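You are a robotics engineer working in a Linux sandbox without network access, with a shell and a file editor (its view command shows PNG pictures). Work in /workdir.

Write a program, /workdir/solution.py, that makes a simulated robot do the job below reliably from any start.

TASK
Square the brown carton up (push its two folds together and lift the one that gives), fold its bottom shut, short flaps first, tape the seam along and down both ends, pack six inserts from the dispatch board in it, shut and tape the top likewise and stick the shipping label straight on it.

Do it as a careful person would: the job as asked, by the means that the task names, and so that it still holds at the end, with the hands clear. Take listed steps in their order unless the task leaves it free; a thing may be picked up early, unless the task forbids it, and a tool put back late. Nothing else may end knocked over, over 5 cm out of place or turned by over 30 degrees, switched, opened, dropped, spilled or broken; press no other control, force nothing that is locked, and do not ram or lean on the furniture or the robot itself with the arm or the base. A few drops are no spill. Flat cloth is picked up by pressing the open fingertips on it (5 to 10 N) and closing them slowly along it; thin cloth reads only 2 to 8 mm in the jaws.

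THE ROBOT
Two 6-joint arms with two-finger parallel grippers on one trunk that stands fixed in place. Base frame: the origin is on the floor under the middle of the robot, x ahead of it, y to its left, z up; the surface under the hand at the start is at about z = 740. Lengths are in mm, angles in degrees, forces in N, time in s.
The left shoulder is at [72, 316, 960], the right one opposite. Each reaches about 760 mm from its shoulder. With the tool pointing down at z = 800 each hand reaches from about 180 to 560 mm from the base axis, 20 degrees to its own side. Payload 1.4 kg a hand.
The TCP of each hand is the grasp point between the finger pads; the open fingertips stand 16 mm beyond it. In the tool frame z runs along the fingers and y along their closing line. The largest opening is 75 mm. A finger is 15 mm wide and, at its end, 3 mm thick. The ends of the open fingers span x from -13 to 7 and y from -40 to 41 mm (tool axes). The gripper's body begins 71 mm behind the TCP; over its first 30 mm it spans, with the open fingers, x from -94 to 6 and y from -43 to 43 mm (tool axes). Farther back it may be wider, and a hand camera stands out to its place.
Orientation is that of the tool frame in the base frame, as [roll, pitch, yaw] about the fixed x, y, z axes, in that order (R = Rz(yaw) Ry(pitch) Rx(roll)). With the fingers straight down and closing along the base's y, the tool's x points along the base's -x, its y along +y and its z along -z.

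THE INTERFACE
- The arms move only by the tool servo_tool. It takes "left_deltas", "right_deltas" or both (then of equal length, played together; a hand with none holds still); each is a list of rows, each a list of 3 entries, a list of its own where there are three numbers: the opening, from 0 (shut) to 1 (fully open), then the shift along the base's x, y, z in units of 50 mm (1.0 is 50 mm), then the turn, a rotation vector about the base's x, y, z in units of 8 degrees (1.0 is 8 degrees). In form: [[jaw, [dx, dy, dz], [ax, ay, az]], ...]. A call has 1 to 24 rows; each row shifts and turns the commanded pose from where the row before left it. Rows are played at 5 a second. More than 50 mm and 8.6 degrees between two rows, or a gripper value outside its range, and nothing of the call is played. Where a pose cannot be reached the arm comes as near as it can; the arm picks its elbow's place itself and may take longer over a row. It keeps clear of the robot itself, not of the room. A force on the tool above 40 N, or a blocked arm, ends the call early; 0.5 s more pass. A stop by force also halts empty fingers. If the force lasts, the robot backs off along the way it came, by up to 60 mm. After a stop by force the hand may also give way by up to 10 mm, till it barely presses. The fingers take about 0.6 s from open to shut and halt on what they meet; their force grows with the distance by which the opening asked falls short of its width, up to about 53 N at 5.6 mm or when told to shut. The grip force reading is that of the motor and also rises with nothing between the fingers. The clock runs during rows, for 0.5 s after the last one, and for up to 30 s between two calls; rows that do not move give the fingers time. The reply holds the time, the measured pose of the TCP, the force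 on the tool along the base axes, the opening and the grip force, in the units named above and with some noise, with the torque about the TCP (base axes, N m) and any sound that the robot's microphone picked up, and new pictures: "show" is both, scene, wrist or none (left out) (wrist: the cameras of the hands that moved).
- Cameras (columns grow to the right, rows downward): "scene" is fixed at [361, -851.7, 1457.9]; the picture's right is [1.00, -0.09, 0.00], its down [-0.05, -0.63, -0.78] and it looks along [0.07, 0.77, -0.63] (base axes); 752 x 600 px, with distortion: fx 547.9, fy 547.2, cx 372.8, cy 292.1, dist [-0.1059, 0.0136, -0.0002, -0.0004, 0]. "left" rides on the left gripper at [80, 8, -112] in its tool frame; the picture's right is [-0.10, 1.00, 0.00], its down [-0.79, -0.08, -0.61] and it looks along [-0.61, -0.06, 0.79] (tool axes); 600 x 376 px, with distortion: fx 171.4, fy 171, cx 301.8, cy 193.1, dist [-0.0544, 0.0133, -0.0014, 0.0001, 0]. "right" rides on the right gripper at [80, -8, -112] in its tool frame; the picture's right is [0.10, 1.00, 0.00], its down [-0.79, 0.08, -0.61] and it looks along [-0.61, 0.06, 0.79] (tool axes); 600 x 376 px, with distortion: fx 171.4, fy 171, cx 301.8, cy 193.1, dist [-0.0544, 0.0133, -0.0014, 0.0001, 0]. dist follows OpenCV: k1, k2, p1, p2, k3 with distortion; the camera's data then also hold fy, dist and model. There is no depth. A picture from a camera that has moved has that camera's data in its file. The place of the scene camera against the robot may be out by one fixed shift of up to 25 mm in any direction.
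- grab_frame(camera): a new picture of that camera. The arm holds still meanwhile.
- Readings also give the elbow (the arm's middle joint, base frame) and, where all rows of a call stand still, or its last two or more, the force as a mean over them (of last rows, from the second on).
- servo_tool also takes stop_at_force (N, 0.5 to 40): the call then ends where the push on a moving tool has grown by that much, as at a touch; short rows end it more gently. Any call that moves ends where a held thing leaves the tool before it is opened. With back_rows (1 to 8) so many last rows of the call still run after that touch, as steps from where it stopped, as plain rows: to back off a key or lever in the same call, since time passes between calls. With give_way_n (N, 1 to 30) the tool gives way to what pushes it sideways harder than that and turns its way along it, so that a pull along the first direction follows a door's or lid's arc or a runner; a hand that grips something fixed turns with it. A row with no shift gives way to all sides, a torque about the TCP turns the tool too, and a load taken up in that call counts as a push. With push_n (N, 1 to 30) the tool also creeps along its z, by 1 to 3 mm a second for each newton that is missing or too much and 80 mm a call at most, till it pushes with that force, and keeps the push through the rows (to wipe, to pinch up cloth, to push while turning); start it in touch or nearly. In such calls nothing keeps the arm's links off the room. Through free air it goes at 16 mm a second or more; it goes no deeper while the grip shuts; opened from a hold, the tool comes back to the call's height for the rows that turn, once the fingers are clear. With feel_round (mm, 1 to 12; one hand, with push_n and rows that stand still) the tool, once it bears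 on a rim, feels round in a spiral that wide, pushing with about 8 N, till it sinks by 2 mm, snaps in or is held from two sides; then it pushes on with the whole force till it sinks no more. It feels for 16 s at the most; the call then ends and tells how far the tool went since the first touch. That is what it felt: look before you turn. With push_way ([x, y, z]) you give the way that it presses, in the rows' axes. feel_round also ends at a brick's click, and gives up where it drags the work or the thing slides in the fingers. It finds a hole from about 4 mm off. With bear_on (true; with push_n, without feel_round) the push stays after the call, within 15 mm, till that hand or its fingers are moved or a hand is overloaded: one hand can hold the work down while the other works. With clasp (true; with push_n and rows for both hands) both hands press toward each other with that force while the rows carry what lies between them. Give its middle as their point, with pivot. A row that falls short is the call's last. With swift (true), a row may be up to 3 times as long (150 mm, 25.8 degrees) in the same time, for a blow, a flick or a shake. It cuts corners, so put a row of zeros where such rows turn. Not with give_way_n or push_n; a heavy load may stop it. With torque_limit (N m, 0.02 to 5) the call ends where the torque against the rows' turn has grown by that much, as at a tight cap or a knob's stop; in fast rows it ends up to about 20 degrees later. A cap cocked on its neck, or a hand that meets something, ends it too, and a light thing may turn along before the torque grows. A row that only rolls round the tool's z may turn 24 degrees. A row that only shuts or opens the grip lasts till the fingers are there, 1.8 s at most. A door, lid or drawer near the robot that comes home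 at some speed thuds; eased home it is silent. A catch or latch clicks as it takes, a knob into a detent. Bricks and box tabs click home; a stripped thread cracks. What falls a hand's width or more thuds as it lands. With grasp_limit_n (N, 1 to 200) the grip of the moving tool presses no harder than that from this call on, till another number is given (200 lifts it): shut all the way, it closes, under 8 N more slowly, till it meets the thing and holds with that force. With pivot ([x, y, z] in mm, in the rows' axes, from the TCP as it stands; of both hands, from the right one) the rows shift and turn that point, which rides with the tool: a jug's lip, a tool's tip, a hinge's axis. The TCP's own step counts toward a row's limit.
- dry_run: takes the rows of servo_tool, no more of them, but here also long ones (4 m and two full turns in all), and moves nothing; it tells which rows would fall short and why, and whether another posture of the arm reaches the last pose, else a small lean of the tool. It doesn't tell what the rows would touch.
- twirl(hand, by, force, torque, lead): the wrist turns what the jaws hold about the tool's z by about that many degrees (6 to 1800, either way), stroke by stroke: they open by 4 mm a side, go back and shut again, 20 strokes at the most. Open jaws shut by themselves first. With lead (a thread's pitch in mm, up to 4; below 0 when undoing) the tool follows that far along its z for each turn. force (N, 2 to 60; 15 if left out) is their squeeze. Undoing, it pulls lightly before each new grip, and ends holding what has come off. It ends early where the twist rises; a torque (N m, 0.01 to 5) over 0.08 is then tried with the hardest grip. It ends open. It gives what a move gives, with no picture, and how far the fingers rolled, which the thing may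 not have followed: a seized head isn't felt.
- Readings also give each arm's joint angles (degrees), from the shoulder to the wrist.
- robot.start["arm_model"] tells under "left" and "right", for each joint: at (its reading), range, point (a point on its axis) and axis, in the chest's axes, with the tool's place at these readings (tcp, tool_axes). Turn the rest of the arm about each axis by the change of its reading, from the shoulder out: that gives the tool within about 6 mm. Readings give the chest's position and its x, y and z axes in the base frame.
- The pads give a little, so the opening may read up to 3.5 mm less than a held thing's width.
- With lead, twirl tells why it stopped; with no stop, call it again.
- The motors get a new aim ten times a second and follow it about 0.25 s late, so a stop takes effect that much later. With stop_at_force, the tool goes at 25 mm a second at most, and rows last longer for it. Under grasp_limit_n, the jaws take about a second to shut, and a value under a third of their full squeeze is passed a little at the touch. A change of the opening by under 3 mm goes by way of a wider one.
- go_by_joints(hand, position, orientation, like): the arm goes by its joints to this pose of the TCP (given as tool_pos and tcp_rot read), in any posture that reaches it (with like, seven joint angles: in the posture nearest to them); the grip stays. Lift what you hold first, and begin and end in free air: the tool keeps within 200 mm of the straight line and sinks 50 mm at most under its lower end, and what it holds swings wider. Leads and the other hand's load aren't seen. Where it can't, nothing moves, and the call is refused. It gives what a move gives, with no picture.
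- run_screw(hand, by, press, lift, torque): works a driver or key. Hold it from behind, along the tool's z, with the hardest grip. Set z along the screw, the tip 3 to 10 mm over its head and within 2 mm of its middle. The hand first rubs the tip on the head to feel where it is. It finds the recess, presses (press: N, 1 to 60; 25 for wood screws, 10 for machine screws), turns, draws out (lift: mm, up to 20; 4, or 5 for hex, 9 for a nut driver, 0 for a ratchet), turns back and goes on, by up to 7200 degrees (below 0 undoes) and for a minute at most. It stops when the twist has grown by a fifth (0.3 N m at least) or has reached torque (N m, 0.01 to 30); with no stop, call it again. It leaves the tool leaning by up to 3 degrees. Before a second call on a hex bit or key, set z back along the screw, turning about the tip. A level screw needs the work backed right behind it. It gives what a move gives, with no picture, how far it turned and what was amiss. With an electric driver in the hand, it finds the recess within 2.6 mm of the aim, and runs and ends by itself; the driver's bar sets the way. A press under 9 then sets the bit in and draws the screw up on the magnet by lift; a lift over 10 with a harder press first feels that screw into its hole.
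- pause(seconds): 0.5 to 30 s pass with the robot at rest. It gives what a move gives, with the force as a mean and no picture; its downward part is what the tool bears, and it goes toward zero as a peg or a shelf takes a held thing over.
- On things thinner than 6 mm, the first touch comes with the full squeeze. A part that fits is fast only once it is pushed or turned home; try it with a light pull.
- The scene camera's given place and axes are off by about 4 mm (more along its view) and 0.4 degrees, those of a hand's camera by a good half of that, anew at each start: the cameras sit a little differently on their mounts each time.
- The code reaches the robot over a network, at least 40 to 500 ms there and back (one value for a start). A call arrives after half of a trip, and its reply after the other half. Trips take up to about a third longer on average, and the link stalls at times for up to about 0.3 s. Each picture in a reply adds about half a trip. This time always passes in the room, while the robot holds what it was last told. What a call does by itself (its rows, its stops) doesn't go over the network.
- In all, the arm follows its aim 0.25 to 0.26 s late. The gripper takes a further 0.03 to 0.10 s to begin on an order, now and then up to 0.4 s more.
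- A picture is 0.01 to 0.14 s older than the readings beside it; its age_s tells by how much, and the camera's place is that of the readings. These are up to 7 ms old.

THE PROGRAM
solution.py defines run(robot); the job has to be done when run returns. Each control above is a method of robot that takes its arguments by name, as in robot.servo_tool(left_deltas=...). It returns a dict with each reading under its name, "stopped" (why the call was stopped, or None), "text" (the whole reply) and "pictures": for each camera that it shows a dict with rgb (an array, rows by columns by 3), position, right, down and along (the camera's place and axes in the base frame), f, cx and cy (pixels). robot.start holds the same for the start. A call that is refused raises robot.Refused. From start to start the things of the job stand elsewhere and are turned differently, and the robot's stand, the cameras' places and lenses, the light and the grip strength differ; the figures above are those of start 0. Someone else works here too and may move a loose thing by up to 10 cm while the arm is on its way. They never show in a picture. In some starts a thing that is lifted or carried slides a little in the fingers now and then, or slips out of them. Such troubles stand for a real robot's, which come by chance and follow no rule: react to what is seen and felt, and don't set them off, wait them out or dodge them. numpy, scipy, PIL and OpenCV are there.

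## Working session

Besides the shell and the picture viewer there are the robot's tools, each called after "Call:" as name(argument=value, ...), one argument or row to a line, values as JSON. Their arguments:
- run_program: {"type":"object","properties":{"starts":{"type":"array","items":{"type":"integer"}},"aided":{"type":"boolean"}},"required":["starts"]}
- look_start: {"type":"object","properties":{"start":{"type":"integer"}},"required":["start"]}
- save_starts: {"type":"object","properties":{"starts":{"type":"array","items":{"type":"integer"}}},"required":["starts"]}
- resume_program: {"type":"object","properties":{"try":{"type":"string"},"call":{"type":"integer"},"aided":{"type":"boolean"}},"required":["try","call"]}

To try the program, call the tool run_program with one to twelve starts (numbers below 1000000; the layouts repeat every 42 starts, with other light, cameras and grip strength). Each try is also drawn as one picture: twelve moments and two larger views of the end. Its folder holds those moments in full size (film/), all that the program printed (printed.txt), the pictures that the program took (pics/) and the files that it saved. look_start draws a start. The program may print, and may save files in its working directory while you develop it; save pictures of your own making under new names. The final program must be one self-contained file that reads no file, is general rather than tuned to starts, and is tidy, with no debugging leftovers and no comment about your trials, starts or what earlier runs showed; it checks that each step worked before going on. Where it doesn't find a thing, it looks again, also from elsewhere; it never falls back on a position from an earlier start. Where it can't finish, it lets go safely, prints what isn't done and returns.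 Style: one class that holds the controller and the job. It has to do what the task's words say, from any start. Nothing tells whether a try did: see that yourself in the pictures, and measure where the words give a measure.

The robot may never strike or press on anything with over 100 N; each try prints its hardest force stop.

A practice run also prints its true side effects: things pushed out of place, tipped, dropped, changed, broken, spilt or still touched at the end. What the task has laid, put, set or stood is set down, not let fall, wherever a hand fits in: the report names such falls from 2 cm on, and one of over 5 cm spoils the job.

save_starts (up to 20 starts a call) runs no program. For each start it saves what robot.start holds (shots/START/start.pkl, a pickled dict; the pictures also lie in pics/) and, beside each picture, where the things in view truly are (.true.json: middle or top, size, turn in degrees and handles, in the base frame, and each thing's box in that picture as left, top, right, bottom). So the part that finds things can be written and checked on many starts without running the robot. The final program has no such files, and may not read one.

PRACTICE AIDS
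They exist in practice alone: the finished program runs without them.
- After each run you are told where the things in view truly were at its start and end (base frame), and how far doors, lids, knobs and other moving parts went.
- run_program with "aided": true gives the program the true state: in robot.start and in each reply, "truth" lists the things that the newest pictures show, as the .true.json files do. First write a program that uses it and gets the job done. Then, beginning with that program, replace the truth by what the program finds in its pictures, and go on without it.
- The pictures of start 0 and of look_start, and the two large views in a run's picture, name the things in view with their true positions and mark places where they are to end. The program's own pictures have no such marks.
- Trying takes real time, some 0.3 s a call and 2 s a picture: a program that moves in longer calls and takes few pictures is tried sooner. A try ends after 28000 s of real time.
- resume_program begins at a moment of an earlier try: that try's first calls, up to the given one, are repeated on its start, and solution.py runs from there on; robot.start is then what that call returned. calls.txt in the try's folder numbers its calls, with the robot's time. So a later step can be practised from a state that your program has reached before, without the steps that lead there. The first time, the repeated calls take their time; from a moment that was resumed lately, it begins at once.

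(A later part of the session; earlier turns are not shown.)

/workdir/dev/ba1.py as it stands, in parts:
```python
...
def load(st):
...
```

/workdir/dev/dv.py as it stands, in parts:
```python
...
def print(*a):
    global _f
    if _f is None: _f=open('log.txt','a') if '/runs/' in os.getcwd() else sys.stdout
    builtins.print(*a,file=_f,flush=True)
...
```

```bash
cd /workdir && cat dev/src/20_arm.py
```

```text
class CartonJob:
    """The controller of both arms, what it knows of the bench, and the job's steps."""

    def __init__(self, robot):
        self.robot = robot
        self.reading = robot.start
        self.random = np.random.default_rng(0)
        self.offset = {h: np.zeros(6) for h in HANDS}  # true less read joint angles
        self.mount = {h: nominal_mount(h) for h in HANDS}
        self.point = {h: TIP for h in HANDS}  # the point of the tool that works
        self.load = {h: None for h in HANDS}  # weight, its place and the balls of a held thing
        self.jaw = {h: min(1.0, self.reading[NAME[h] + "_opening"] / 75) for h in HANDS}
        self.things = {"table": [box(pose(), (150, -1000, 600), (1200, 1000, TABLE))],
                       "robot": [box(pose(), (-100, -400, 800), (130, 400, 915))]}
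        self.command, self.goal, self.force, self.way, self.trim = {}, {}, {}, {}, {}
        self.start_from_readings()

    # ---------------------------------------------------------------- driving the arms

    def call(self, name, **arguments):
        reply = getattr(self.robot, name)(**arguments)
        self.reading = {**self.reading, **reply}
        return reply

    def read_pose(self, hand):
        angles = self.reading[NAME[hand] + "_tcp_rot"]
        return pose(Rotation.from_euler("xyz", angles, degrees=True).as_matrix(),
                    self.reading[NAME[hand] + "_tool_pos"])

    def joints(self, hand, read=None):
        """The true joint angles, as well as they are known."""
        read = solve(hand, self.read_pose(hand) if read is None else read)
        return read + self.offset[hand] + FLEX * (read - solve(hand, self.command[hand]))

    def tool(self, hand):
        return forward(hand, self.joints(hand))

    def wanted(self, hand):
        return forward(hand, self.goal[hand])

    def error(self, hand):
        """From the working point to where it should be."""
        return put(self.wanted(hand), self.point[hand]) - put(self.tool(hand), self.point[hand])

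    def opening(self, hand):
        return self.reading[NAME[hand] + "_opening"]

    def start_from_readings(self):
        """The robot holds its measured poses at the start and after a stop."""
        for hand in HANDS:
            self.command[hand] = self.read_pose(hand)
            self.goal[hand] = self.joints(hand)
            self.force[hand], self.way[hand], self.trim[hand] = np.zeros(3), np.zeros(6), np.zeros(6)

    def send(self, aims, jaws):
        """Plays rows of motor angles and jaw openings, split as the robot needs them."""
        rows = {h: [] for h in aims}
        for i in range(len(next(iter(aims.values())))):
            ends = {h: forward(h, np.clip(aims[h][i], LOW, HIGH)) for h in aims}
            steps = {h: twist(self.command[h], ends[h]) for h in aims}
            parts = 1 + int(max(max(np.linalg.norm(d) / 49, np.linalg.norm(r) / 8.5)
                                for d, r in steps.values()))
            for hand, (d, r) in steps.items():
                self.command[hand], self.jaw[hand] = ends[hand], float(jaws[hand][i])
                rows[hand] += parts * [[self.jaw[hand], (d / 50 / parts).tolist(),
                                        (r / 8 / parts).tolist()]]
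        for first in range(0, len(rows[hand]), 24):
            self.call("servo_tool", **{NAME[h] + "_deltas": rows[h][first:first + 24] for h in rows})
            if self.reading["stopped"]:
                self.start_from_readings()
                raise RuntimeError(f"the arm was stopped: {self.reading['stopped']}")

    def follow(self, paths, forces=None, jaws=None, rest=True):
        """Follows rows of true joint angles, leading them for friction, weight and force."""
        aims, openings = {}, {}
        for hand, path in paths.items():
            force = (forces or {}).get(hand, np.zeros((len(path), 3)))
            aim = path - self.offset[hand] + self.trim[hand]
            aim += lean_for(hand, path, self.point[hand], force)
            if self.load[hand]:
                aim += lean_for(hand, path, self.load[hand][1], self.load[hand][0] * Z)
            lead = []
            for joints in path:
                self.way[hand] = np.clip(self.way[hand] + 4 * (joints - self.goal[hand]), -1, 1)
                self.goal[hand] = joints
                lead.append(FRICTION * self.way[hand])
            self.force[hand] = force[-1]
            aims[hand] = aim + lead
            if rest:
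                aims[hand] = np.vstack([aims[hand], aims[hand][-1], aim[-1] + 0.5 * lead[-1]])
            jaw = (jaws or {}).get(hand, self.jaw[hand])
            openings[hand] = np.interp(range(len(aims[hand])), (-1, len(path) - 1),
                                       (self.jaw[hand], jaw))
        self.send(aims, openings)

    def move(self, poses, forces=None, jaws=None, step=25, rest=True):
        """Moves the hands together in straight lines through their poses.

        Each hand exerts its force (one, or one for each pose) with its working point.
        """
        poses = {h: np.reshape(p, (-1, 4, 4)) for h, p in poses.items()}
        keys = {h: np.concatenate([[self.wanted(h)], poses[h]]) for h in poses}
        loads = {h: np.vstack([self.force[h], np.broadcast_to(
            (forces or {}).get(h, 0.0), (len(poses[h]), 3))]) for h in poses}
        paths, pushes = {h: [] for h in poses}, {h: [] for h in poses}
        for i in range(len(next(iter(poses.values())))):
            rows = 1 + int(max(max(
                np.linalg.norm(np.diff(put(keys[h][i:i + 2], self.point[h]), axis=0)) / step,
                np.linalg.norm(twist(*keys[h][i:i + 2])[1]) / min(6.5, step / 3),
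                np.linalg.norm(loads[h][i + 1] - loads[h][i]) / 2.5) for h in poses))
            share = np.arange(1, rows + 1) / rows
            for h in poses:
                paths[h].extend(solve(h, blend(*keys[h][i:i + 2], share, self.point[h])))
                pushes[h].extend(loads[h][i] + share[:, None] * (loads[h][i + 1] - loads[h][i]))
        for hand in poses:
            if self.slack(hand, np.array(paths[hand])).min() < -4:
                raise RuntimeError(f"the {NAME[hand]} hand cannot reach its work")
        self.follow({h: np.array(paths[h]) for h in poses},
                    {h: np.array(pushes[h]) for h in poses}, jaws, rest)

    def settle(self, *hands, within=2.5):
        """In free air: works the remaining error of the joints off."""
        for _ in range(3):
            hands = [h for h in hands if np.linalg.norm(self.error(h)) > within]
            if not hands:
                return
            for hand in hands:
                miss = self.goal[hand] - self.joints(hand)
                short = miss * self.way[hand] > 0
                self.trim[hand] = np.clip(self.trim[hand] + np.where(
                    short | (abs(miss) > FRICTION), 0.8 * miss, 0), -4, 4)
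                self.way[hand] = np.where(abs(miss) > 0.2, np.sign(miss), 0)
            self.follow({h: self.goal[h][None] for h in hands})

    def grip(self, hand, jaw):
        """Sets the jaws and waits for them."""
        self.send({hand: np.tile(solve(hand, self.command[hand]), (3, 1))}, {hand: [jaw] * 3})

    # ---------------------------------------------------------------- keeping clear

    def slack(self, hand, joints):
        """Degrees left to the nearest end of a joint's range."""
        read = joints - self.offset[hand]
        return np.minimum(read - LOW, HIGH - read).min(-1)

    def balls(self, hand, joints, jaw=None, fingers=0, laden=True):
        """Centres and radii of the balls that cover an arm, less so many from each finger's end."""
        tool, (shoulder, elbow, end, motor) = chain(hand, joints)
        finger = FINGER[fingers:] + [0, 37.5 * (self.jaw[hand] if jaw is None else jaw), 0, 0]
        held = self.load[hand][2] if self.load[hand] and laden else np.zeros((0, 4))
        local = np.vstack([finger, finger * [1, -1, 1, 1], PALM, held])
        links = [shoulder + t * (elbow - shoulder) for t in (0.4, 0.7, 1)]
        links += [elbow + t * (end - elbow) for t in (0.2, 0.4, 0.6, 0.8, 1)] + [motor]
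        centres = local[:, :3] @ np.swapaxes(tool[..., :3, :3], -1, -2) + tool[..., None, :3, 3]
        return (np.concatenate([centres, np.stack(links, -2)], -2),
                np.r_[local[:, 3], 42, 42, 48, 40, 36, 36, 36, 42, 40])

    def room(self, hand, joints, jaw=None, fingers=0, ignore=(), things=None):
        """Distance between an arm and the things on the bench."""
        centres, radii = self.balls(hand, joints, jaw, fingers, laden=not fingers)
        return np.min([(box_distance(centres, part) - radii).min(-1)
                       for name, parts in (things or self.things).items() if name not in ignore
                       for part in parts], 0)

    def apart(self, hand, joints, others):
        """Distance between an arm and the other one."""
        (a, ra), (b, rb) = self.balls(hand, joints), self.balls(-hand, others)
        squares = (dot(a, a)[..., None] + dot(b, b)[..., None, :]
                   - 2 * a @ np.swapaxes(b, -1, -2))
        return (np.sqrt(np.maximum(squares, 0)) - ra[:, None] - rb).min((-1, -2))

    def clearance(self, hand, joints):
        return np.minimum(self.room(hand, joints), self.apart(hand, joints, self.goal[-hand]) - 10)

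    def route(self, hand, target, margin):
        """Corners of a free way in joint space to the target, or None."""
        lever = np.array([8.0, 7, 6, 4.5, 4, 3])
        ends = np.array([self.goal[hand], target])
        tight = self.clearance(hand, ends) - 2

        def free(a, b):
            path = np.linspace(a, b, 3 + int(np.linalg.norm((b - a) * lever) / 18))
            away = np.linalg.norm((path[:, None] - ends) * lever, axis=-1)
            return (self.clearance(hand, path) > np.minimum(margin, (tight + 0.1 * away).min(1))).all()

        if free(*ends):
            return ends
        spread = self.random.uniform(0.1, 1, (600, 1)) * [35, 30, 35, 45, 40, 45]
        nodes = self.random.normal(
            ends[0] + self.random.uniform(-0.3, 1.3, (600, 1)).clip(0, 1) * (ends[1] - ends[0]), spread)
        nodes = nodes[(self.slack(hand, nodes) > 2) & (self.clearance(hand, nodes) > margin + 5)]
        nodes = np.vstack([ends, nodes[:160]])
        cost = np.linalg.norm((nodes[:, None] - nodes) * lever, axis=-1) + 80
        proven = set()
        for _ in range(700):
            before = dijkstra(cost, indices=1, return_predecessors=True)[1]
            way = [0]
            while way[-1] > 1 or len(way) == 1:
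                way.append(before[way[-1]])
            if way[-1] < 0:
                break
            for a, b in itertools.pairwise(way):
                if (a, b) not in proven and not free(nodes[a], nodes[b]):
                    cost[a, b] = cost[b, a] = np.inf
                    break
                proven.add((a, b))
            else:
                return nodes[way]
        return None

    def travel(self, hand, target, jaw=None):
        """Goes to a pose by a way that touches nothing."""
        joints = solve(hand, target)
        if self.slack(hand, joints) < -2:
            raise RuntimeError(f"the {NAME[hand]} hand cannot reach its work")
        for margin in (30, 18, 10):
            corners = self.route(hand, joints, margin)
            if corners is not None:
                break
        else:
            raise RuntimeError(f"the {NAME[hand]} hand finds no free way")
        path, pace = [], 0.65 if self.load[hand] or margin < 20 else 1
        for a, b in itertools.pairwise(corners):
            tools = forward(hand, np.linspace(a, b, 11))
            d, r = (10 * np.linalg.norm(v, axis=1).max() for v in twist(tools[:-1], tools[1:]))
            share = np.linspace(0, 1, 3 + int(max(d / 38, r / 7) / pace))[1:, None]
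            path.extend(a + (b - a) * (share - 0.06 * sin(360 * share)))
        self.trim[hand] *= 0.5
        self.follow({hand: np.array(path)}, jaws=None if jaw is None else {hand: jaw})

    def best(self, hand, ways, jaw=None, fingers=0, ignore=(), things=None):
        """Rates ways (rows of poses) by reach and room: 1 is ample, 0 is none."""
        joints = solve(hand, ways)
        reach = self.slack(hand, joints).min(-1) / 15
        rating = np.minimum(reach, 0)
        good = reach > 0
        room = self.room(hand, joints[good], jaw, fingers, ignore, things).min(-1) / 20
        rating[good] = np.minimum(np.minimum(reach[good], room), 1) + 0.02 * np.minimum(reach[good], 3)
        return rating
```

```bash
cd /workdir && cat dev/src/30_cam.py dev/src/99_end.py dev/dv.py dev/fake dev/build dev/lg solution.py
```

```text
    # ---------------------------------------------------------------- cameras

    def picture(self, hand):
        """A picture, with what is needed to place its camera."""
        view = dict(self.call("grab_frame", camera=NAME[hand])["pictures"][NAME[hand]])
        camera = pose(place=view["position"]) @ aligned(view["along"], view["right"])
        joints = self.joints(hand, camera @ inverse(nominal_mount(hand)))
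        view.update(hand=hand, joints=joints - self.offset[hand],
                    pose=forward(hand, joints) @ self.mount[hand])
        own = np.column_stack(self.balls(hand, joints, self.opening(hand) / 75, laden=False))
        other = np.column_stack(self.balls(-hand, self.joints(-hand), self.opening(-hand) / 75))
        slide = np.array([(-4, y, -66, 15) for y in np.linspace(-1, 1, 7) * (22 + 0.45 * self.opening(hand))])
        slide[:, :3] = put(forward(hand, joints), slide[:, :3])
        own = np.vstack([slide, own[np.linalg.norm(own[:, :3] - view["pose"][:3, 3], axis=1) > 72]])
        view["clear"] = self.unhidden(view, np.vstack([own + [0, 0, 0, 2], other + [0, 0, 0, 5]]))
        return view

    @staticmethod
    def pixels(view, points):
        """Where points show in a picture; far outside it for those behind or beside the camera."""
        local = (points - view["pose"][:3, 3]) @ view["pose"][:3, :3]
        depth = np.maximum(local[..., 2], 1e-3)
        x, y = local[..., 0] / depth, local[..., 1] / depth
        k1, k2, p1, p2, k3 = view["dist"]
        r2 = np.minimum(x * x + y * y, 6)
        gain = 1 + r2 * (k1 + r2 * (k2 + r2 * k3))
        x, y = x.clip(-5, 5), y.clip(-5, 5)
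        return stack(view["f"] * (x * gain + 2 * p1 * x * y + p2 * (r2 + 2 * x * x)) + view["cx"],
                     view["fy"] * (y * gain + 2 * p2 * x * y + p1 * (r2 + 2 * y * y)) + view["cy"])

    @staticmethod
    def sample(image, pixels):
        flat = pixels.reshape(-1, pixels.shape[-2], 2).astype(np.float32)
        out = cv2.remap(image, flat, None, cv2.INTER_LINEAR)
        return out.reshape(pixels.shape[:-1] + image.shape[2:])

    def unhidden(self, view, balls):
        """Mask of the picture that these balls leave free."""
        mask = np.ones(view["rgb"].shape[:2], np.uint8)
        ring = stack(cos(np.arange(0, 360, 30)), sin(np.arange(0, 360, 30)), 0)
        for centre, radius in zip(balls[:, :3], balls[:, 3]):
            sight = centre - view["pose"][:3, 3]
            rim = centre + 1.1 * radius * rotate(aligned(sight, (0.3, 0.5, 0.8)), ring)
            rim = rim[unit(rim - view["pose"][:3, 3]) @ view["pose"][:3, 2] > 0.2]
            if len(rim) > 2:
                cv2.fillConvexPoly(mask, cv2.convexHull(self.pixels(view, rim).astype(np.int32)), 0)
        return mask

    @staticmethod
    def grid(height, pitch):
        """Points of a level map of the bench, ahead at the top and the left at the left."""
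        return stack(np.arange(860, 140, -pitch)[:, None], np.arange(760, -760, -pitch), height)

    def from_above(self, view, points):
        """The picture laid onto a map's points, and how well it shows each."""
        pixels = self.pixels(view, points)
        sight = points - view["pose"][:3, 3]
        steep = -unit(sight)[..., 2]
        worth = self.sample(view["clear"], pixels) * (steep > 0.4) * steep ** 3
        return self.sample(view["rgb"], pixels), worth * 300 / max(sight[0, 0, 2] * -1, 200)

    def viewpoints(self, hand, target, distances, slopes, bearings=(0, 360), count=1500):
        """Joint angles with a free arm and the target in the camera's open view."""
        slope, bearing, roll, distance, off = self.random.uniform(
            *np.transpose([slopes, bearings, (0, 360), distances, (8, 22)]), (count, 5)).T
        back = stack(cos(slope) * cos(bearing), cos(slope) * sin(bearing), sin(slope))
        tools = aligned(-back, stack(cos(roll), sin(roll), 0)) @ turn(Y, off)
        joints = solve(hand, placed(tools, self.mount[hand][:3, 3], target + distance[:, None] * back))
        joints = joints[self.slack(hand, joints) > 6]
        return joints[self.clearance(hand, joints) > 30]

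    def park(self, hand):
        self.travel(hand, forward(hand, np.array([-35.0, -15, 115, 45, 90, 0])))

    # ---------------------------------------------------------------- calibration

    def tour(self):
        """Pictures of the bench from many postures of both arms."""
        self.things["unknown"] = [box(pose(), (180, -900, TABLE), (900, 900, 835)),
                                  box(pose(), (630, -900, TABLE), (900, 900, 1150))]
        views = []
        for hand in sorted(HANDS, key=lambda h: h * self.tool(h)[1, 3]):
            self.park(hand)
        for hand in HANDS:
            chosen = [self.goal[hand]]
            for side, lowest in 3 * [(370, 55), (0, 65), (330, 45), (-230, 38)]:
                options = self.viewpoints(hand, np.array([460, side * hand, 760]), (250, 420),
                                          (lowest, 90), count=3000)
                options = options[self.slack(hand, options) > 10]
                novelty = np.linalg.norm((options[:, None] - chosen) * [1.3, 1, 1, 1.3, 1.2, 0.7], axis=-1)
                chosen.append(options[novelty.min(1).argmax()])
            for joints in sorted(chosen[1:], key=lambda q: q[5] + 0.4 * q[0]):
                self.travel(hand, forward(hand, joints), jaw=0)
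                views.append(self.picture(hand))
            self.park(hand)
        return views

    def features(self, view):
        """Marks in a picture: their places on the map, looks, rays and whether they are print."""
        points = self.grid(775, 1.6)
        image, worth = self.from_above(view, points)
        grey = cv2.cvtColor(image, cv2.COLOR_RGB2GRAY)
        sift = cv2.SIFT_create(contrastThreshold=0.02, edgeThreshold=6)
        found = sift.detect(grey, cv2.erode((worth > 0).astype(np.uint8), np.ones((11, 11))))
        marks = {(k.pt, k.size): cv2.KeyPoint(*k.pt, k.size, 0, octave=k.octave)
                 for k in found if k.size < 16}
        if len(marks) < 3:
            return None
        marks, looks = sift.compute(grey, list(marks.values()))
        at = np.array([k.pt for k in marks])
        places = points[0, 0] - 1.6 * stack(at[:, 1], at[:, 0], 0)
        pale = cv2.dilate(image.min(-1), np.ones((9, 9)))
        return (places, np.sqrt(looks / looks.sum(1, keepdims=True)),
                unit(put(inverse(view["pose"]), places)), self.sample(pale, at) > 0.7 * pale.max())

    def matches(self, views):
        """Marks seen in two pictures: the pictures' numbers, both rays, and whether they are print."""
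        marks, out = [self.features(view) for view in views], []
        for (i, a), (j, b) in itertools.combinations(enumerate(marks), 2):
            if a and b:
                unlike = 1 - a[1] @ b[1].T
                unlike[np.linalg.norm(a[0][:, None] - b[0], axis=-1) > 90] = 2
                mate, (first, second) = unlike.argmin(1), np.partition(unlike, 1).T[:2]
                k = np.flatnonzero((unlike.argmin(0)[mate] == np.arange(len(mate)))
                                   & (first < 0.7 * second) & (first < 0.1))
                k = self.random.permutation(k)[:60]
                out.append((np.full(len(k), i), np.full(len(k), j), a[2][k], b[2][mate[k]], a[3][k]))
        return [np.concatenate(part) for part in zip(*out)]

    def calibrate(self, views):
        """Finds the joints' zero errors and the cameras' mounts that make the pictures agree.

        Each picture may also turn a little by itself, for the play in the joints.
        """
        first, second, rays_a, rays_b, printed = self.matches(views)
        doubt = np.r_[np.tile([1.5, 0.5, 0.5, 3, 3, 3, 1.2, 1.2, 1.2, 0.2, 0.2, 0.2], 2),
                      np.full(3 * len(views), 0.2)]
        hands = np.array([view["hand"] for view in views])
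        joints = np.array([view["joints"] for view in views])

        def unpack(values):
            values = values * doubt
            arms = {h: (v[:6], nominal_mount(h) @ shift(*v[6:9]) @ turn(v[9:]))
                    for h, v in zip(HANDS, values[:24].reshape(2, 12))}
            cameras = turn(values[24:].reshape(-1, 3))
            for hand, (offset, mount) in arms.items():
                own = hands == hand
                cameras[own] = forward(hand, joints[own] + offset) @ mount @ cameras[own]
            return arms, cameras

        def misses(values):
            """By how many pixels two rays miss, the height where they meet, and pixels per mm of it."""
            cameras = unpack(values)[1]
            a, b = rotate(cameras[first], rays_a), rotate(cameras[second], rays_b)
            base, normal = cameras[second, :3, 3] - cameras[first, :3, 3], np.cross(a, b)
            spans = np.hypot(*(np.linalg.norm(np.cross(base, ray), axis=1) for ray in (a, b)))
            reach = dot(np.cross(base, b), normal) / dot(normal, normal)
            return (171 * dot(base, normal) / spans, cameras[first, 2, 3] + reach * a[:, 2],
                    0.2 * np.linalg.norm(normal, axis=1))

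        values = np.zeros(len(doubt))
        for scale in (14, 10, 7, 5, 3.5, 2.5, 2, 1.5, 1.2, 1, 0.8, 0.7, 0.7):
            across, height, gain = misses(values)
            known = np.where(height > (INSERT_TOP + LABEL_TOP) / 2, LABEL_TOP, INSERT_TOP)
            level = printed & (abs(height - known) < 5 * scale + 4) & (scale < 3)
            trials = [misses(values + 1e-3 * e) for e in np.eye(len(values))]
            miss = np.r_[across, (height - known) * gain]
            slopes = np.array([np.r_[t[0] - across, (t[1] - height) * gain] for t in trials]) / 1e-3
            weight = np.r_[abs(height - 820) < 110 + 10 * scale, level] / (1 + (miss / scale) ** 2) ** 2
            weight /= 3 * min(scale, 2) ** 2
            values -= np.linalg.solve(slopes * weight @ slopes.T + np.eye(len(values)),
                                      slopes @ (weight * miss) + values)
        pairs = (hands[first] + hands[second])[abs(across) < 1]
        if min((pairs == kind).sum() for kind in (-2, 0, 2)) < 40:
            raise RuntimeError("the pictures do not agree")
        arms, cameras = unpack(values)
        for hand, (offset, mount) in arms.items():
            self.goal[hand] = self.goal[hand] + offset - self.offset[hand]
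            self.offset[hand], self.mount[hand] = offset, mount
        for view, camera in zip(views, cameras):
            view["pose"] = camera
        return across, level, height, first, second


def run(robot):
    CartonJob(robot).run()
"""development wrapper: logging, checkpoints, truth"""
import os,sys,time,pickle,builtins,traceback
import job
from job import *
np.set_printoptions(precision=1,suppress=True,linewidth=170)
_f=None
def print(*a):
    global _f
    if _f is None: _f=open('log.txt','a') if '/runs/' in os.getcwd() else sys.stdout
    builtins.print(*a,file=_f,flush=True)
job.print=print
class Fake:
    Refused=KeyError
    def __init__(s,n=0): s.start=pickle.load(open(f'/workdir/shots/{n}/start.pkl','rb')); s.job=None; s.rows=0
    def __getattr__(s,name):
        def f(**k):
            r=dict(s.start); j=s.job
            if name=='grab_frame': return {k:r[k] for k in('pictures','text','stopped')}
            s.rows+=max([len(v) for n,v in k.items() if n.endswith('deltas')]+[0]); r['t']=s.rows/5
            for h in HANDS:
                M=forward(h,j.goal[h]-j.offset[h]); r[NAME[h]+'_tool_pos']=M[:3,3]; r[NAME[h]+'_tcp_rot']=Rotation.from_matrix(M[:3,:3]).as_euler('xyz',degrees=True); r[NAME[h]+'_opening']=75*j.jaw[h]
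            return r
        return f
class Dev(CartonJob):
    def __init__(s,robot):
        s.n=0; s.truth={}; s.t0=time.time(); s.fake=isinstance(robot,Fake); s.fresh=set(); s.inserts_true=[]
        if s.fake: robot.job=s
        super().__init__(robot); s.note(robot.start)
    def joints(s,h,read=None):
        return s.goal[h] if s.fake and h in s.goal else super().joints(h,read)
    def note(s,r):
        if r.get('truth'):
            s.fresh={t['name'] for t in r['truth']}
            for t in r['truth']:
                if t['name']!='insert': s.truth[t['name']]=t
            s.inserts_true=[t for t in r['truth'] if t['name']=='insert']
    def call(s,name,**k):
        r=super().call(name,**k); s.n+=1; s.note(r)
        x=[l for l in r['text'].split('\n') if l and not l.startswith(('t:','left_','right_','chest','left joints','right joints','truth'))]
        if x and not s.fake and name!='grab_frame': print(f'  [{s.n}] !',str(x)[:300])
        return r
    def picture(s,h):
        v=super().picture(h); v['truth']=s.reading.get('truth'); v['n']=s.n; return v
    def save(s,name):
        if s.fake: return
        pickle.dump({k:v for k,v in s.__dict__.items() if k not in('robot',) and not callable(v)},open(name+'.pkl','wb')); print('== checkpoint',name,'call',s.n,'t',s.reading['t'],'real',round(time.time()-s.t0))
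    def load_(s,run,name):
        d=pickle.load(open(f'/workdir/runs/{run}/{name}.pkl','rb'))
        for k in('t0','reading','fake'): d.pop(k)
        s.__dict__.update(d)
    def log(s,tag,hs=HANDS):
        o=f'[{s.n}] {tag} t={s.reading["t"]:.0f}'
        for h in hs: o+=f' | {NAME[h][0]} p{put(s.tool(h),s.point[h])} e{s.error(h)} F{s.force[h]} o{s.opening(h):.0f}'+(f' q{s.goal[h].round()}' if s.fake else '')
        print(o)
    def scene(s,name=None):
        if s.fake: return
        from PIL import Image
        r=s.call('grab_frame',camera='scene')
        if name: Image.fromarray(r['pictures']['scene']['rgb']).save(name+'_scene.png')
        s.angles()
    def shot(s,name,*hs):
        from PIL import Image
        V=[s.picture(h) for h in hs]
        if s.fake: return V
        for h,v in zip(hs,V): Image.fromarray(v['rgb']).save(f'{name}_{NAME[h]}.png')
        pickle.dump(V,open(name+'.pk','wb')); return V
    def angles(s):
        o=' '.join(f"{k[13:].replace(' bottom flap','B').replace(' top flap','T').replace(' wall','W')}={v['now']:.0f}" for k,v in sorted(s.truth.items()) if 'now' in v and k in s.fresh)
        c=s.truth.get('brown carton'); i=s.truth.get('brown carton inside')
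        print('   ',o,c and 'brown carton' in s.fresh and (c['centre'],c['yaw'],c['tilt']),i and i['top'],[(v.get('centre'),v.get('yaw'),v.get('tilt')) for k,v in s.truth.items() if k in s.fresh and('gun' in k or 'shipping' in k)])
def guarded(f):
    def run(robot):
        c=Dev(robot)
        try: f(c)
        except Exception:
            print(traceback.format_exc()[-900:]); c.log('died'); c.scene('died'); c.save('died')
    return run
cd /workdir; bash dev/build; timeout 300 python3 -c "
import solution as S
S.run(S.Fake(${1:-0}))"
cat /workdir/dev/src/*.py > /workdir/dev/job.py
cd /workdir/runs; d=$(ls -d */ | tail -1); cd $d; echo $d; tail -3 printed.txt | cut -c1-200; cut -c1-${1:-250} log.txt
import sys; sys.path.insert(0,'/workdir/dev')
from dv import *
@guarded
def run(c):
    c.views=c.tour(); c.save('toured')
    if c.fake: return
    c.calibrate(c.views); print(c.offset); c.scene(); c.save('calibrated')
```

View /workdir/start0/pics/000_scene.png

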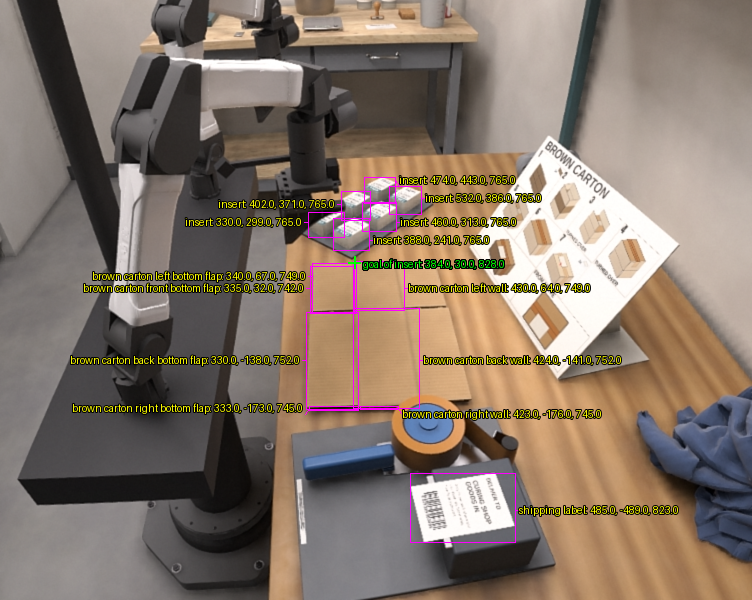

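```bash
cd /workdir && cat dev/t_cal3.py; cat dev/mont.py; ls runs; python3 -c "
import pickle
V=pickle.load(open('dev/survey6.pk','rb'))
print(type(V),len(V),V[0].keys())
for v in V[:1]:
    for t in v['truth']: print(t)
"
```

```text
from dv import *
import ba3,kin
np.set_printoptions(precision=2)
c=Dev(Fake(0)); c.load_(sys.argv[1],'toured'); V=c.views
a,b,ra,rb,pr=c.matches(V); m=np.c_[a,b,unit(ra),unit(rb)]
def model(x):
    x=x.reshape(2,12); return np.array([forward(v['hand'],v['joints']+x[HANDS.index(v['hand']),:6])@nominal_mount(v['hand'])@ba3.tw(x[HANDS.index(v['hand']),6:]) for v in V])
sd=np.tile([1.2,.7,.7,3,3,3,1.5,1.5,1.5,.2,.2,.2],2).astype(float)
x,y,e,C,s=ba3.solve(model,sd,V,m); print(np.median(abs(e)),x.reshape(2,12))
x,y,e,C,s=ba3.solve(model,sd,V,m,x=x,re=[3,3,3,1,1,1],sigs=(5,3,2,1,1,.7,.7)); print(np.median(abs(e)),x.reshape(2,12))
for v,k in zip(V,y): print(v['joints'].round(),k, np.abs(v['pose'][:3,3]-v['position']).max().round(1),np.degrees(np.arccos(v['pose'][:3,2]@unit(v['along']))).round(2))
import sys
from PIL import Image, ImageDraw
def mont(files,cols=2,scale=1.0,out='/tmp/m.png',crop=None):
    ims=[Image.open(f).convert('RGB') for f in files]
    if crop: ims=[i.crop(crop) for i in ims]
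    ims=[i.resize((int(i.width*scale),int(i.height*scale)),Image.LANCZOS) for i in ims]
    w=max(i.width for i in ims); h=max(i.height for i in ims)
    W=Image.new('RGB',(w*cols,h*((len(ims)+cols-1)//cols)))
    for k,(i,f) in enumerate(zip(ims,files)):
        ImageDraw.Draw(i).text((4,4),f.split('/')[-1],fill=(255,255,0)); W.paste(i,((k%cols)*w,(k//cols)*h))
    W.save(out)
if __name__=='__main__':
    a=sys.argv[1:]; crop=None
    if ',' in a[2]: crop=tuple(map(int,a.pop(2).split(',')))
    mont(a[2:],int(a[0]),float(a[1]),crop=crop)
004_start0
005_start0
006_start0
007_start0
008_start0
009_start0
010_start0
011_start0
012_start0
013_start0
014_start0
015_start0
016_start0
017_start0
018_start0
019_start0
020_start0
021_start0
022_start0
023_start0
024_start0
025_start0
026_start0
027_start0
028_start0
029_start0
030_start0
031_start0
032_start0
032_start1
032_start2
032_start3
032_start4
032_start5
033_start0
033_start13
033_start19
033_start2
033_start38
033_start6
034_start0
<class 'list'> 24 dict_keys(['position', 'right', 'down', 'along', 'f', 'cx', 'cy', 'fy', 'dist', 'model', 'age_s', 'rgb', 'hand', 'joints', 'pose', 'clear', 'truth', 'n'])
{'name': 'insert', 'centre': [388.0, 241.0, 765.0], 'size': [48.0, 72.0, 34.0], 'yaw': 134.0, 'tilt': 0, 'foot_top_z': [748.0, 782.0]}
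{'name': 'brown carton inside', 'top': [384.0, 30.0, 828.0], 'size': [228.0, 158.0], 'yaw': -92.0}
{'name': 'insert', 'centre': [330.0, 299.0, 765.0], 'size': [48.0, 72.0, 34.0], 'yaw': 136.0, 'tilt': 0, 'foot_top_z': [748.0, 782.0]}
{'name': 'insert', 'centre': [474.0, 443.0, 765.0], 'size': [48.0, 72.0, 34.0], 'yaw': 133.0, 'tilt': 0, 'foot_top_z': [748.0, 782.0]}
{'name': 'insert', 'centre': [460.0, 313.0, 765.0], 'size': [48.0, 72.0, 34.0], 'yaw': 135.0, 'tilt': 0, 'foot_top_z': [748.0, 782.0]}
{'name': 'insert', 'centre': [402.0, 371.0, 765.0], 'size': [48.0, 72.0, 34.0], 'yaw': 137.0, 'tilt': 0, 'foot_top_z': [748.0, 782.0]}
{'name': 'insert', 'centre': [532.0, 386.0, 765.0], 'size': [48.0, 72.0, 34.0], 'yaw': 136.0, 'tilt': 0, 'foot_top_z': [748.0, 782.0]}
{'name': 'shipping label', 'centre': [485.0, -489.0, 823.0], 'size': [76.0, 114.0, 0.0], 'yaw': -86.0, 'tilt': 0, 'foot_top_z': [822.0, 824.0]}
{'name': 'dispatch board', 'centre': [434.0, 345.0, 744.0], 'size': [180.0, 320.0, 8.0], 'yaw': 135.0, 'tilt': 0, 'foot_top_z': [740.0, 748.0]}
{'name': 'taping board', 'centre': [435.0, -423.0, 744.0], 'size': [270.0, 330.0, 8.0], 'yaw': -86.0, 'tilt': 0, 'foot_top_z': [740.0, 748.0]}
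{'name': 'blue tape gun', 'centre': [433.0, -353.0, 777.0], 'size': [307.0, 125.0, 58.0], 'yaw': 6.0, 'tilt': 0, 'foot_top_z': [748.0, 806.0], 'handles': [[342.0, -381.0, 777.0]]}
{'name': 'label feeder', 'centre': [511.0, -487.0, 785.0], 'size': [120.0, 118.0, 75.0], 'yaw': -86.0, 'tilt': 0, 'foot_top_z': [748.0, 823.0]}
{'name': 'brown carton left bottom flap', 'centre': [340.0, 67.0, 749.0], 'handles': [[304.0, 40.0, 750.0]], 'moves': 'turns', 'axis': [-0.03, -1.0, 0.03], 'pivot': [383.0, 66.0, 749.0], 'now': 0.0, 'shut_open': [90.0, 0.0]}
{'name': 'brown carton left wall', 'centre': [430.0, 64.0, 749.0], 'moves': 'turns', 'axis': [-1.0, 0.03, 0.0], 'pivot': [427.0, -21.0, 750.0], 'now': 2.0, 'shut_open': [90.0, 0.0]}
{'name': 'brown carton front bottom flap', 'centre': [335.0, 32.0, 742.0], 'handles': [[301.0, 72.0, 742.0]], 'moves': 'turns', 'axis': [0.03, 1.0, 0.0], 'pivot': [378.0, 31.0, 742.0], 'now': 0.0, 'shut_open': [90.0, 0.0]}
{'name': 'brown carton left top flap', 'centre': [520.0, 62.0, 749.0], 'handles': [[554.0, 61.0, 749.0]], 'moves': 'turns', 'axis': [0.03, 1.0, -0.03], 'pivot': [477.0, 63.0, 749.0], 'now': 0.0, 'shut_open': [90.0, 0.0]}
```

```bash
cd /workdir && ls runs/006_start0 | head -30; for r in 006 007 014; do echo "#### $r"; cat runs/${r}_start0/solution.py 2>/dev/null; done
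```

```text
a_left.pk
a_left.png
a_right.pk
a_right.png
a_scene.pk
a_scene.png
b_left.pk
b_left.png
b_right.pk
b_right.png
b_scene.pk
b_scene.png
c_left.pk
c_left.png
c_right.pk
c_right.png
c_scene.pk
c_scene.png
calls.txt
d16_left.pk
d16_left.png
d16_scene.pk
d16_scene.png
d30_left.pk
d30_left.png
d30_scene.pk
d30_scene.png
d45_left.pk
d45_left.png
d45_scene.pk
#### 006
import sys; sys.path.insert(0,'/workdir/dev')
from ctl import *
TIP=A([-3,0,16.])
def tip(R,p): return T(R,A(p,float)-R@TIP)
def run(robot):
    c=Ctl(robot)
    Rl=rot(X,-35)@DOWN; Rr=rot(X,8)@DOWN
    Lf=A([425,149,741.]); Rf=A([392,-260,741.])
    c.go(tip(Rl,Lf+[0,18,90]),tip(Rr,Rf+[0,-16,120]),jaws=dict(left=0,right=0),joint=True,hold=1); c.log('above'); c.keep('a','scene','left','right')
    c.go(tip(Rl,Lf+[0,18,15]),tip(Rr,Rf+[0,-16,15]),step=15,hold=2); c.log('near')
    for i in range(3):
        c.go(shift(c.cmd['left'],[0,0,-8]),shift(c.cmd['right'],[0,0,-8]),step=4,hold=2); c.log('down')
    c.keep('b','scene','left','right'); c.angles()
    c.go(shift(c.cmd['left'],[0,0,6]),shift(c.cmd['right'],[0,0,8]),step=4,hold=2); c.log('up')
    for i in range(4):
        c.go(shift(c.cmd['left'],[0,-6,0]),shift(c.cmd['right'],[0,7,0]),step=4,hold=2); c.log('in'); c.snap('scene'); c.angles()
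    c.keep('c','scene','left','right')
    c.save('pressed')
    P0=c.cmd['right'].copy()
    for a in [8,16,30,45,60,75,90]:
        t=np.radians(a)
        c.go(right=shift(P0,[0,170*(1-np.cos(t)),170*np.sin(t)]),step=8,hold=2); c.log(f'arc{a}'); c.keep(f'd{a}','scene','left'); c.angles()
    c.save('up')
    c.go(right=shift(c.cmd['right'],[0,-60,10]),step=8,hold=2); c.log('back'); c.keep('e','scene','left'); c.angles()
    c.go(right=shift(c.cmd['right'],[0,-100,40]),step=8,hold=2); c.log('back'); c.keep('f','scene','left'); c.angles()
#### 007
import sys; sys.path.insert(0,'/workdir/dev')
from ctl import *
TIP=A([-3,0,16.])
def tip(R,p,t=TIP): return T(R,A(p,float)-R@t)
def run(robot):
    c=Ctl(robot); c.load('006_start0','up')
    # slide right
    c.go(shift(c.cmd['left'],[0,-120,2]),shift(c.cmd['right'],[0,-120,0]),step=10,hold=1); c.log('slid'); c.snap('scene'); c.angles()
    # nest
    p=ap(c.cmd['right'],TIP)+[20,0,-12]; Rr=rot(X,35)@DOWN
    n=8; M0=c.cmd['right']; M1=tip(Rr,p,A([-3,-25,16.]))
    pl=ap(c.cmd['left'],TIP); ML=tip(rot(X,-55)@DOWN,pl+[0,0,2])
    c.play({'right':[lerp(M0,M1,(i+1)/n,TIP) for i in range(n)],'left':[lerp(c.cmd['left'],ML,(i+1)/n,TIP) for i in range(n)]},{'right':np.linspace(0,0.66,n)}); c.log('nest'); c.keep('a','scene','left','right'); c.angles()
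    P0=c.cmd['right'].copy()
    def at(a,dz=0):
        t=np.radians(a); return shift(P0,[0,-170*np.cos(t),170*np.sin(t)-170+dz])
    for a in [100,110,118]:
        c.go(right=at(a,-8),step=8,hold=1); c.log(f'arc{a}'); c.snap('scene'); c.angles()
    c.save('nest')
    c.go(right=at(118,-25),step=8,hold=1); c.log(f'press'); c.snap('scene'); c.angles()
    c.go(left=shift(c.cmd['left'],[0,130,110]),step=20,hold=1); c.go(left=shift(c.cmd['left'],[-60,120,50]),step=30); c.log('left away'); c.keep('b','scene','left'); c.angles()
    for top in [130,145,160]:
        c.go(right=[at(a,-20) for a in range(118,top+1,3)],step=10,hold=1); c.log(f'arc{top}'); c.keep(f'c{top}','scene','left'); c.angles()
        c.go(right=[at(a,-10) for a in range(top,100,-6)]+[at(95,0),at(85,5),at(75,20),at(65,40)],step=20,hold=1); c.log('released'); c.keep(f'r{top}','scene','left'); c.angles()
        c.save(f'rel{top}')
        if top<160: c.go(right=[at(a,-20) for a in range(75,118,6)],step=15)
#### 014
import sys; sys.path.insert(0,'/workdir/dev')
from ctl import *
EDGE=A([-13,0,16.])
def clasp(h,cen,yaw,pitch,out,F=0,beta=62):
    Yc=rot(Z,yaw)@Y*SG[h]
    M=tip(side(h,beta,pitch,yaw),A(cen,float)+Yc*(122+out),EDGE)
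    return bias(h,M,[(TIP,-Yc*F+Z*(0.7 if F else 0))])
def run(robot):
    c=Ctl(robot); c.load('007_start0','rel160')
    c.snap('scene'); c.angles(); c.call('pause',seconds=30); c.snap('scene'); c.angles()
    cen=A([436-30,-24,835.]); yaw=-2; p0=34; F=4
    c.go(**both(lambda h:clasp(h,cen+[0,0,110],yaw,p0,50)),joint=True,jaws=dict(left=0,right=0))
    c.go(**both(lambda h:clasp(h,cen,yaw,p0,25)),hold=1); c.log('beside')
    c.go(**both(lambda h:clasp(h,cen,yaw,p0,0,F)),step=6,hold=2); c.log('clasped'); c.snap('scene'); c.angles()
    for x,z,p in [(0,50,0),(-5,110,20),(-15,145,50),(-25,145,76),(-25,125,82)]:
        c.go(**both(lambda h:clasp(h,cen+[x,0,z],yaw,p0+p,0,F)),step=12,turn=4); c.log('turn'); c.snap('scene'); c.angles()
    c.go(**both(lambda h:[clasp(h,[395,-24,915],yaw,115,0,F),clasp(h,[405,-24,895],yaw,115,0,F)]),step=8,hold=1); c.log('down'); c.snap('scene'); c.angles()
    c.go(**both(lambda h:clasp(h,[405,-24,905],yaw,110,30)),step=8,hold=1); c.log('released'); c.keep('c','scene'); c.angles()
    c.call('pause',seconds=20); c.snap('scene'); c.angles()
    c.save('stood')
```

```bash
cd /workdir && cat dev/geo.py; for r in 019 021 022; do echo "#### $r"; cat runs/${r}_start0/solution.py 2>/dev/null; done
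```

```text
import numpy as np, cv2, json, pickle
from PIL import Image
def project(cam, P):
    P=np.asarray(P,float); d=P-np.asarray(cam['position'])
    z=d@np.asarray(cam['along']); z=np.where(z<1,np.nan,z)
    x=d@np.asarray(cam['right'])/z; y=d@np.asarray(cam['down'])/z
    k1,k2,p1,p2,k3=cam['dist']; r2=x*x+y*y
    s=1+k1*r2+k2*r2*r2+k3*r2**3
    xd=x*s+2*p1*x*y+p2*(r2+2*x*x); yd=y*s+p1*(r2+2*y*y)+2*p2*x*y
    return np.stack([cam['f']*xd+cam['cx'],cam['fy']*yd+cam['cy']],-1)
def ray(cam, uv):
    uv=np.asarray(uv,float).reshape(-1,1,2)
    K=np.array([[cam['f'],0,cam['cx']],[0,cam['fy'],cam['cy']],[0,0,1]])
    n=cv2.undistortPointsIter(uv,K,np.asarray(cam['dist'],float),None,None,(3,40,1e-8)).reshape(-1,2)
    d=n[:,:1]*np.asarray(cam['right'])+n[:,1:]*np.asarray(cam['down'])+np.asarray(cam['along'])
    return d/np.linalg.norm(d,axis=1,keepdims=True)
def onplane(cam,uv,z):
    d=ray(cam,uv); p=np.asarray(cam['position']); return p+d*((z-p[2])/d[:,2])[:,None]
def topview(cam,z,x0=100,x1=900,y0=-750,y1=750,res=2.0):
    xs=np.arange(x1,x0,-res); ys=np.arange(y1,y0,-res)
    X,Y=np.meshgrid(xs,ys,indexing='ij')
    uv=np.nan_to_num(project(cam,np.stack([X,Y,np.full_like(X,z)],-1)),nan=-10).astype(np.float32)
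    return cv2.remap(cam['rgb'],uv[...,0],uv[...,1],cv2.INTER_CUBIC)
def loadcam(path):
    c=json.load(open(path.replace('.png','.json'))); c['rgb']=np.array(Image.open(path).convert('RGB')); return c
#### 019
import sys; sys.path.insert(0,'/workdir/dev')
from ctl import *
def run(robot):
    c=Ctl(robot); c.load('014_start0','stood')
    cx,cy,yaw=379,-22,0.5; Rz=rot(Z,yaw)
    def flap(h,a,r=66,off=0):
        s=SG[h]; b=np.radians(a); u=A([0,-s*np.sin(b),np.cos(b)]); n=A([0,-s*np.cos(b),-np.sin(b)])
        p=A([0,s*122,923])+r*u-(2+off)*n
        beta=np.interp(a,[0,40,90,160],[50,40,35,6]); t=A([np.interp(a,[60,120],[-13,7]),0,16])
        return tip(side(h,beta,88,yaw),A([cx,cy,0])+Rz@p,t),Rz@np.stack([n,u,X],1)
    def w(t=0): c.snap('scene'); c.angles()
    c.via(**both(lambda h:[flap(h,0,66,30)[0]])); c.log('at flaps')
    F=track(c,flap,[0,20,40,60,80,100,120,140,155,168,170],F0=both(lambda h:[2,0,0])); w()
    c.go(**both(lambda h:[tip(side(h,b,88,yaw),A([cx,cy,0])+Rz@[0,SG[h]*y,z],A([7,0,16])) for b,y,z in ((10,95,880),(20,95,950),(30,150,1020))])); w()
    c.save('short')
    # turn the carton by its near long flap
    C=carton(c); C1=T(rot(Z,158),[440,-40,0])
    P=T(frame([-np.sin(np.radians(38)),0,-np.cos(np.radians(38))],x=X),[35,87,993])
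    G0=T(rot(Z,3),[433,-357,777]); S=grasp(25,0)
    c.go(left=[shift(C@P,[0,60,70]),shift(C@P,[0,0,55])],right=shift(G0@S,[-20,0,230]),jaws=dict(left=.7,right=.8),hold=1); c.keep('a','left','scene')
    c.go(left=C@P,step=15,hold=1); c.grip('left',0,3); c.log('pinched'); w()
    c.go(left=[shift(lerp(C,C1,t)@P,[0,0,3]) for t in (.25,.5,.75,1)],step=15,turn=5,hold=2); c.log('dragged'); w()
    c.grip('left',.7,3); c.go(left=shift(c.cmd['left'],[-20,20,70])); c.keep('b','scene'); c.angles()
    c.save('turned')
    # lay the gun across its board
    W=[(ap(inv(S),[20,0,0]),Z*4)]; S=S@T(rot(Z,5))
    c.go(right=shift(G0@S,[-10,0,45]),hold=1); settle(c,'right',G0@S,step=10); c.grip('right',0,3); c.log('gun'); c.snap('right'); c.angles()
    G1=T(rot(Z,-88),[365,-420,777])
    c.go(right=[bias('right',shift(G@S,[0,0,z]),W) for G,z in ((G0,0),(G0,90),(lerp(G0,G1,.5),90),(G1,90),(G1,15))],step=20,hold=1); c.log('across'); c.keep('c','scene','right'); c.angles()
    c.go(right=G1@S,step=5,hold=1); c.grip('right',.8,3); c.go(right=shift(G1@S,[0,0,90])); w()
    t=c.truth['blue tape gun']; G1=T(rot(Z,t['yaw']),t['centre']) if not isinstance(robot,Fake) else G1
    V=grasp(10,1)@T(rot(Z,5))
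    c.via(right=[shift(G1@V,[0,0,90])]); c.keep('d','right'); settle(c,'right',G1@V,step=15); c.keep('e','right','scene'); c.log('reversed')
    c.go(right=shift(G1@V,[0,0,120])); c.G1=G1
    c.save('parked')
#### 021
import sys; sys.path.insert(0,'/workdir/dev')
from ctl import *
def run(robot):
    c=Ctl(robot); c.load('019_start0','parked')
    C=T(rot(Z,157),[423,-51,0]); yaw=-23; Rz=rot(Z,yaw); cen=C[:3,3]
    def flap(h,a,r=62,off=0):
        s=SG[h]; b=np.radians(a); u=A([0,-s*np.sin(b),np.cos(b)]); n=A([0,-s*np.cos(b),-np.sin(b)])
        p=A([0,s*87,927])+r*u-(2+off)*n
        return tip(side(h,np.interp(a,[0,90],[55,48]),45 if s>0 else 70,yaw),cen+Rz@p,EDGE),Rz@np.stack([n,u,X],1)
    def w(t=0): c.snap('scene'); c.angles()
    c.via(left=[tip(side('left',10,50),[380,-40,1090]),tip(side('left',30,40),[430,120,1080])],jaws=dict(left=0))
    c.via(**both(lambda h:[shift(flap(h,0,62,50)[0],[0,0,50]),flap(h,0,62,30)[0]]),jaws=dict(left=0,right=0)); c.log('at flaps'); w()
    for h,o in (('left','right'),('right','left')):
        c.go(**{h:flap(h,0,62,25)[0],o:[flap(o,0,40,30)[0],flap(o,0,-18,25)[0],flap(o,0,-18,3)[0]]},step=20)
        F=track(c,lambda k,a: flap(k,a) if k==h else flap(k,0,-18),[0,15,30,45,60,75,90,97],F0=both(lambda h:[1.5,0,0])); w()
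        c.go(**{h:[flap(h,a,62,15)[0] for a in (70,45,10)],o:flap(o,0,-18,25)[0]}); w()
    C=carton(c); print(C)
    def hold(s,z,y=0): return C@tip(frame([-np.sin(np.radians(20)),0,-np.cos(np.radians(20))],x=X),[s,y,z],A([7,0,16]))
    G1=c.G1; V=grasp(10,1)@T(rot(Z,5))
    c.via(left=[flap('left',0,90,40)[0],hold(45,1030,-60),hold(45,1010)],right=[shift(c.cmd['right'],[0,-60,20]),shift(G1@V,[0,0,150])],jaws=dict(left=1,right=.8)); settle(c,'left',hold(45,1005)); c.keep('b','scene','left'); c.angles()
    c.save('prefolded')
    c.go(left=hold(45,970),step=10); c.go(left=bias('left',hold(45,929),[(TIP,-Z*12)]),step=10,jaws=dict(left=np.linspace(1,.6,7)),hold=2); c.log('held'); c.keep('c','scene','left'); c.angles()
    settle(c,'right',shift(G1@V,[0,0,50])); settle(c,'right',G1@V,step=15); c.grip('right',0,3); c.log('gun')
    C=c.C=carton(c)
    W=[(ap(inv(V),[20,0,0]),Z*4)]; d=C[:3,0]
    c.go(right=[bias('right',shift(G1@V,[0,0,z]),W) for z in (0,220)])
    def at(s,z,al,y=0): return gun(ap(C,[s,y,z]),d,al)@V
    c.via(right=[bias('right',at(-170,960,80,170),W),bias('right',at(-170,960,80),W)]); settle(c,'right',at(-160,885,88),W); c.log('start'); c.keep('d','scene','left','right'); c.angles(); print(guntruth(c), ap(c.pose('right')@inv(V),[[0,0,0],[-93,-18.5,0]]))
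    c.save('start')
#### 022
import sys; sys.path.insert(0,'/workdir/dev')
from ctl import *
def run(robot):
    c=Ctl(robot)
    C=T(rot(Z,156),[437,-55,0]); G1=T(rot(Z,-86),[357,-418,777]); V=grasp(10,1)@T(rot(Z,5))
    if isinstance(robot,Fake): c.cmd['left']=tip(side('left',55,45,-23),[480,60,990]); c.cmd['right']=tip(side('right',55,70,-23),[380,-170,920])
    def hold(s,z,y=35,e=47,w=3): return C@tip(rot(Z,w)@frame([0,np.cos(np.radians(e)),-np.sin(np.radians(e))],x=Z),[s,y,z],EDGE)
    for w in (0,5,10,15): print(w,[margin('left',hold(45,z,w=w)) for z in (1030,929)])
    c.via(left=[shift(c.cmd['left'],[0,10,40]),hold(45,1025,-20,e=42),hold(45,1025)],right=[shift(c.cmd['right'],[0,-60,20]),shift(G1@V,[0,0,150])],jaws=dict(left=0,right=.8)); settle(c,'left',hold(45,1015)); c.keep('b','scene','left'); c.angles()
    c.go(left=hold(45,970),step=10); c.go(left=bias('left',hold(45,929),[(A([-40,0,-12]),-Z*12)]),step=10,hold=2); c.log('held'); c.keep('c','scene','left'); c.angles()
    settle(c,'right',shift(G1@V,[0,0,50])); settle(c,'right',G1@V,step=15); c.grip('right',0,3); c.log('gun')
    C=c.C=carton(c); print(C)
    W=[(ap(inv(V),[20,0,0]),Z*4)]; d=C[:3,0]
    c.go(right=[bias('right',shift(G1@V,[0,0,z]),W) for z in (0,220)])
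    def at(s,z,al,y=0): return gun(ap(C,[s,y,z]),d,al)@V
    c.via(right=[bias('right',at(-170,960,80,170),W),bias('right',at(-170,960,80),W)]); settle(c,'right',at(-160,885,88),W); c.log('start'); c.keep('d','scene','left','right'); c.angles()
    if not isinstance(robot,Fake): print(guntruth(c), ap(c.pose('right')@inv(V),[[0,0,0],[-93,-18.5,0]]))
    c.save('start')
```

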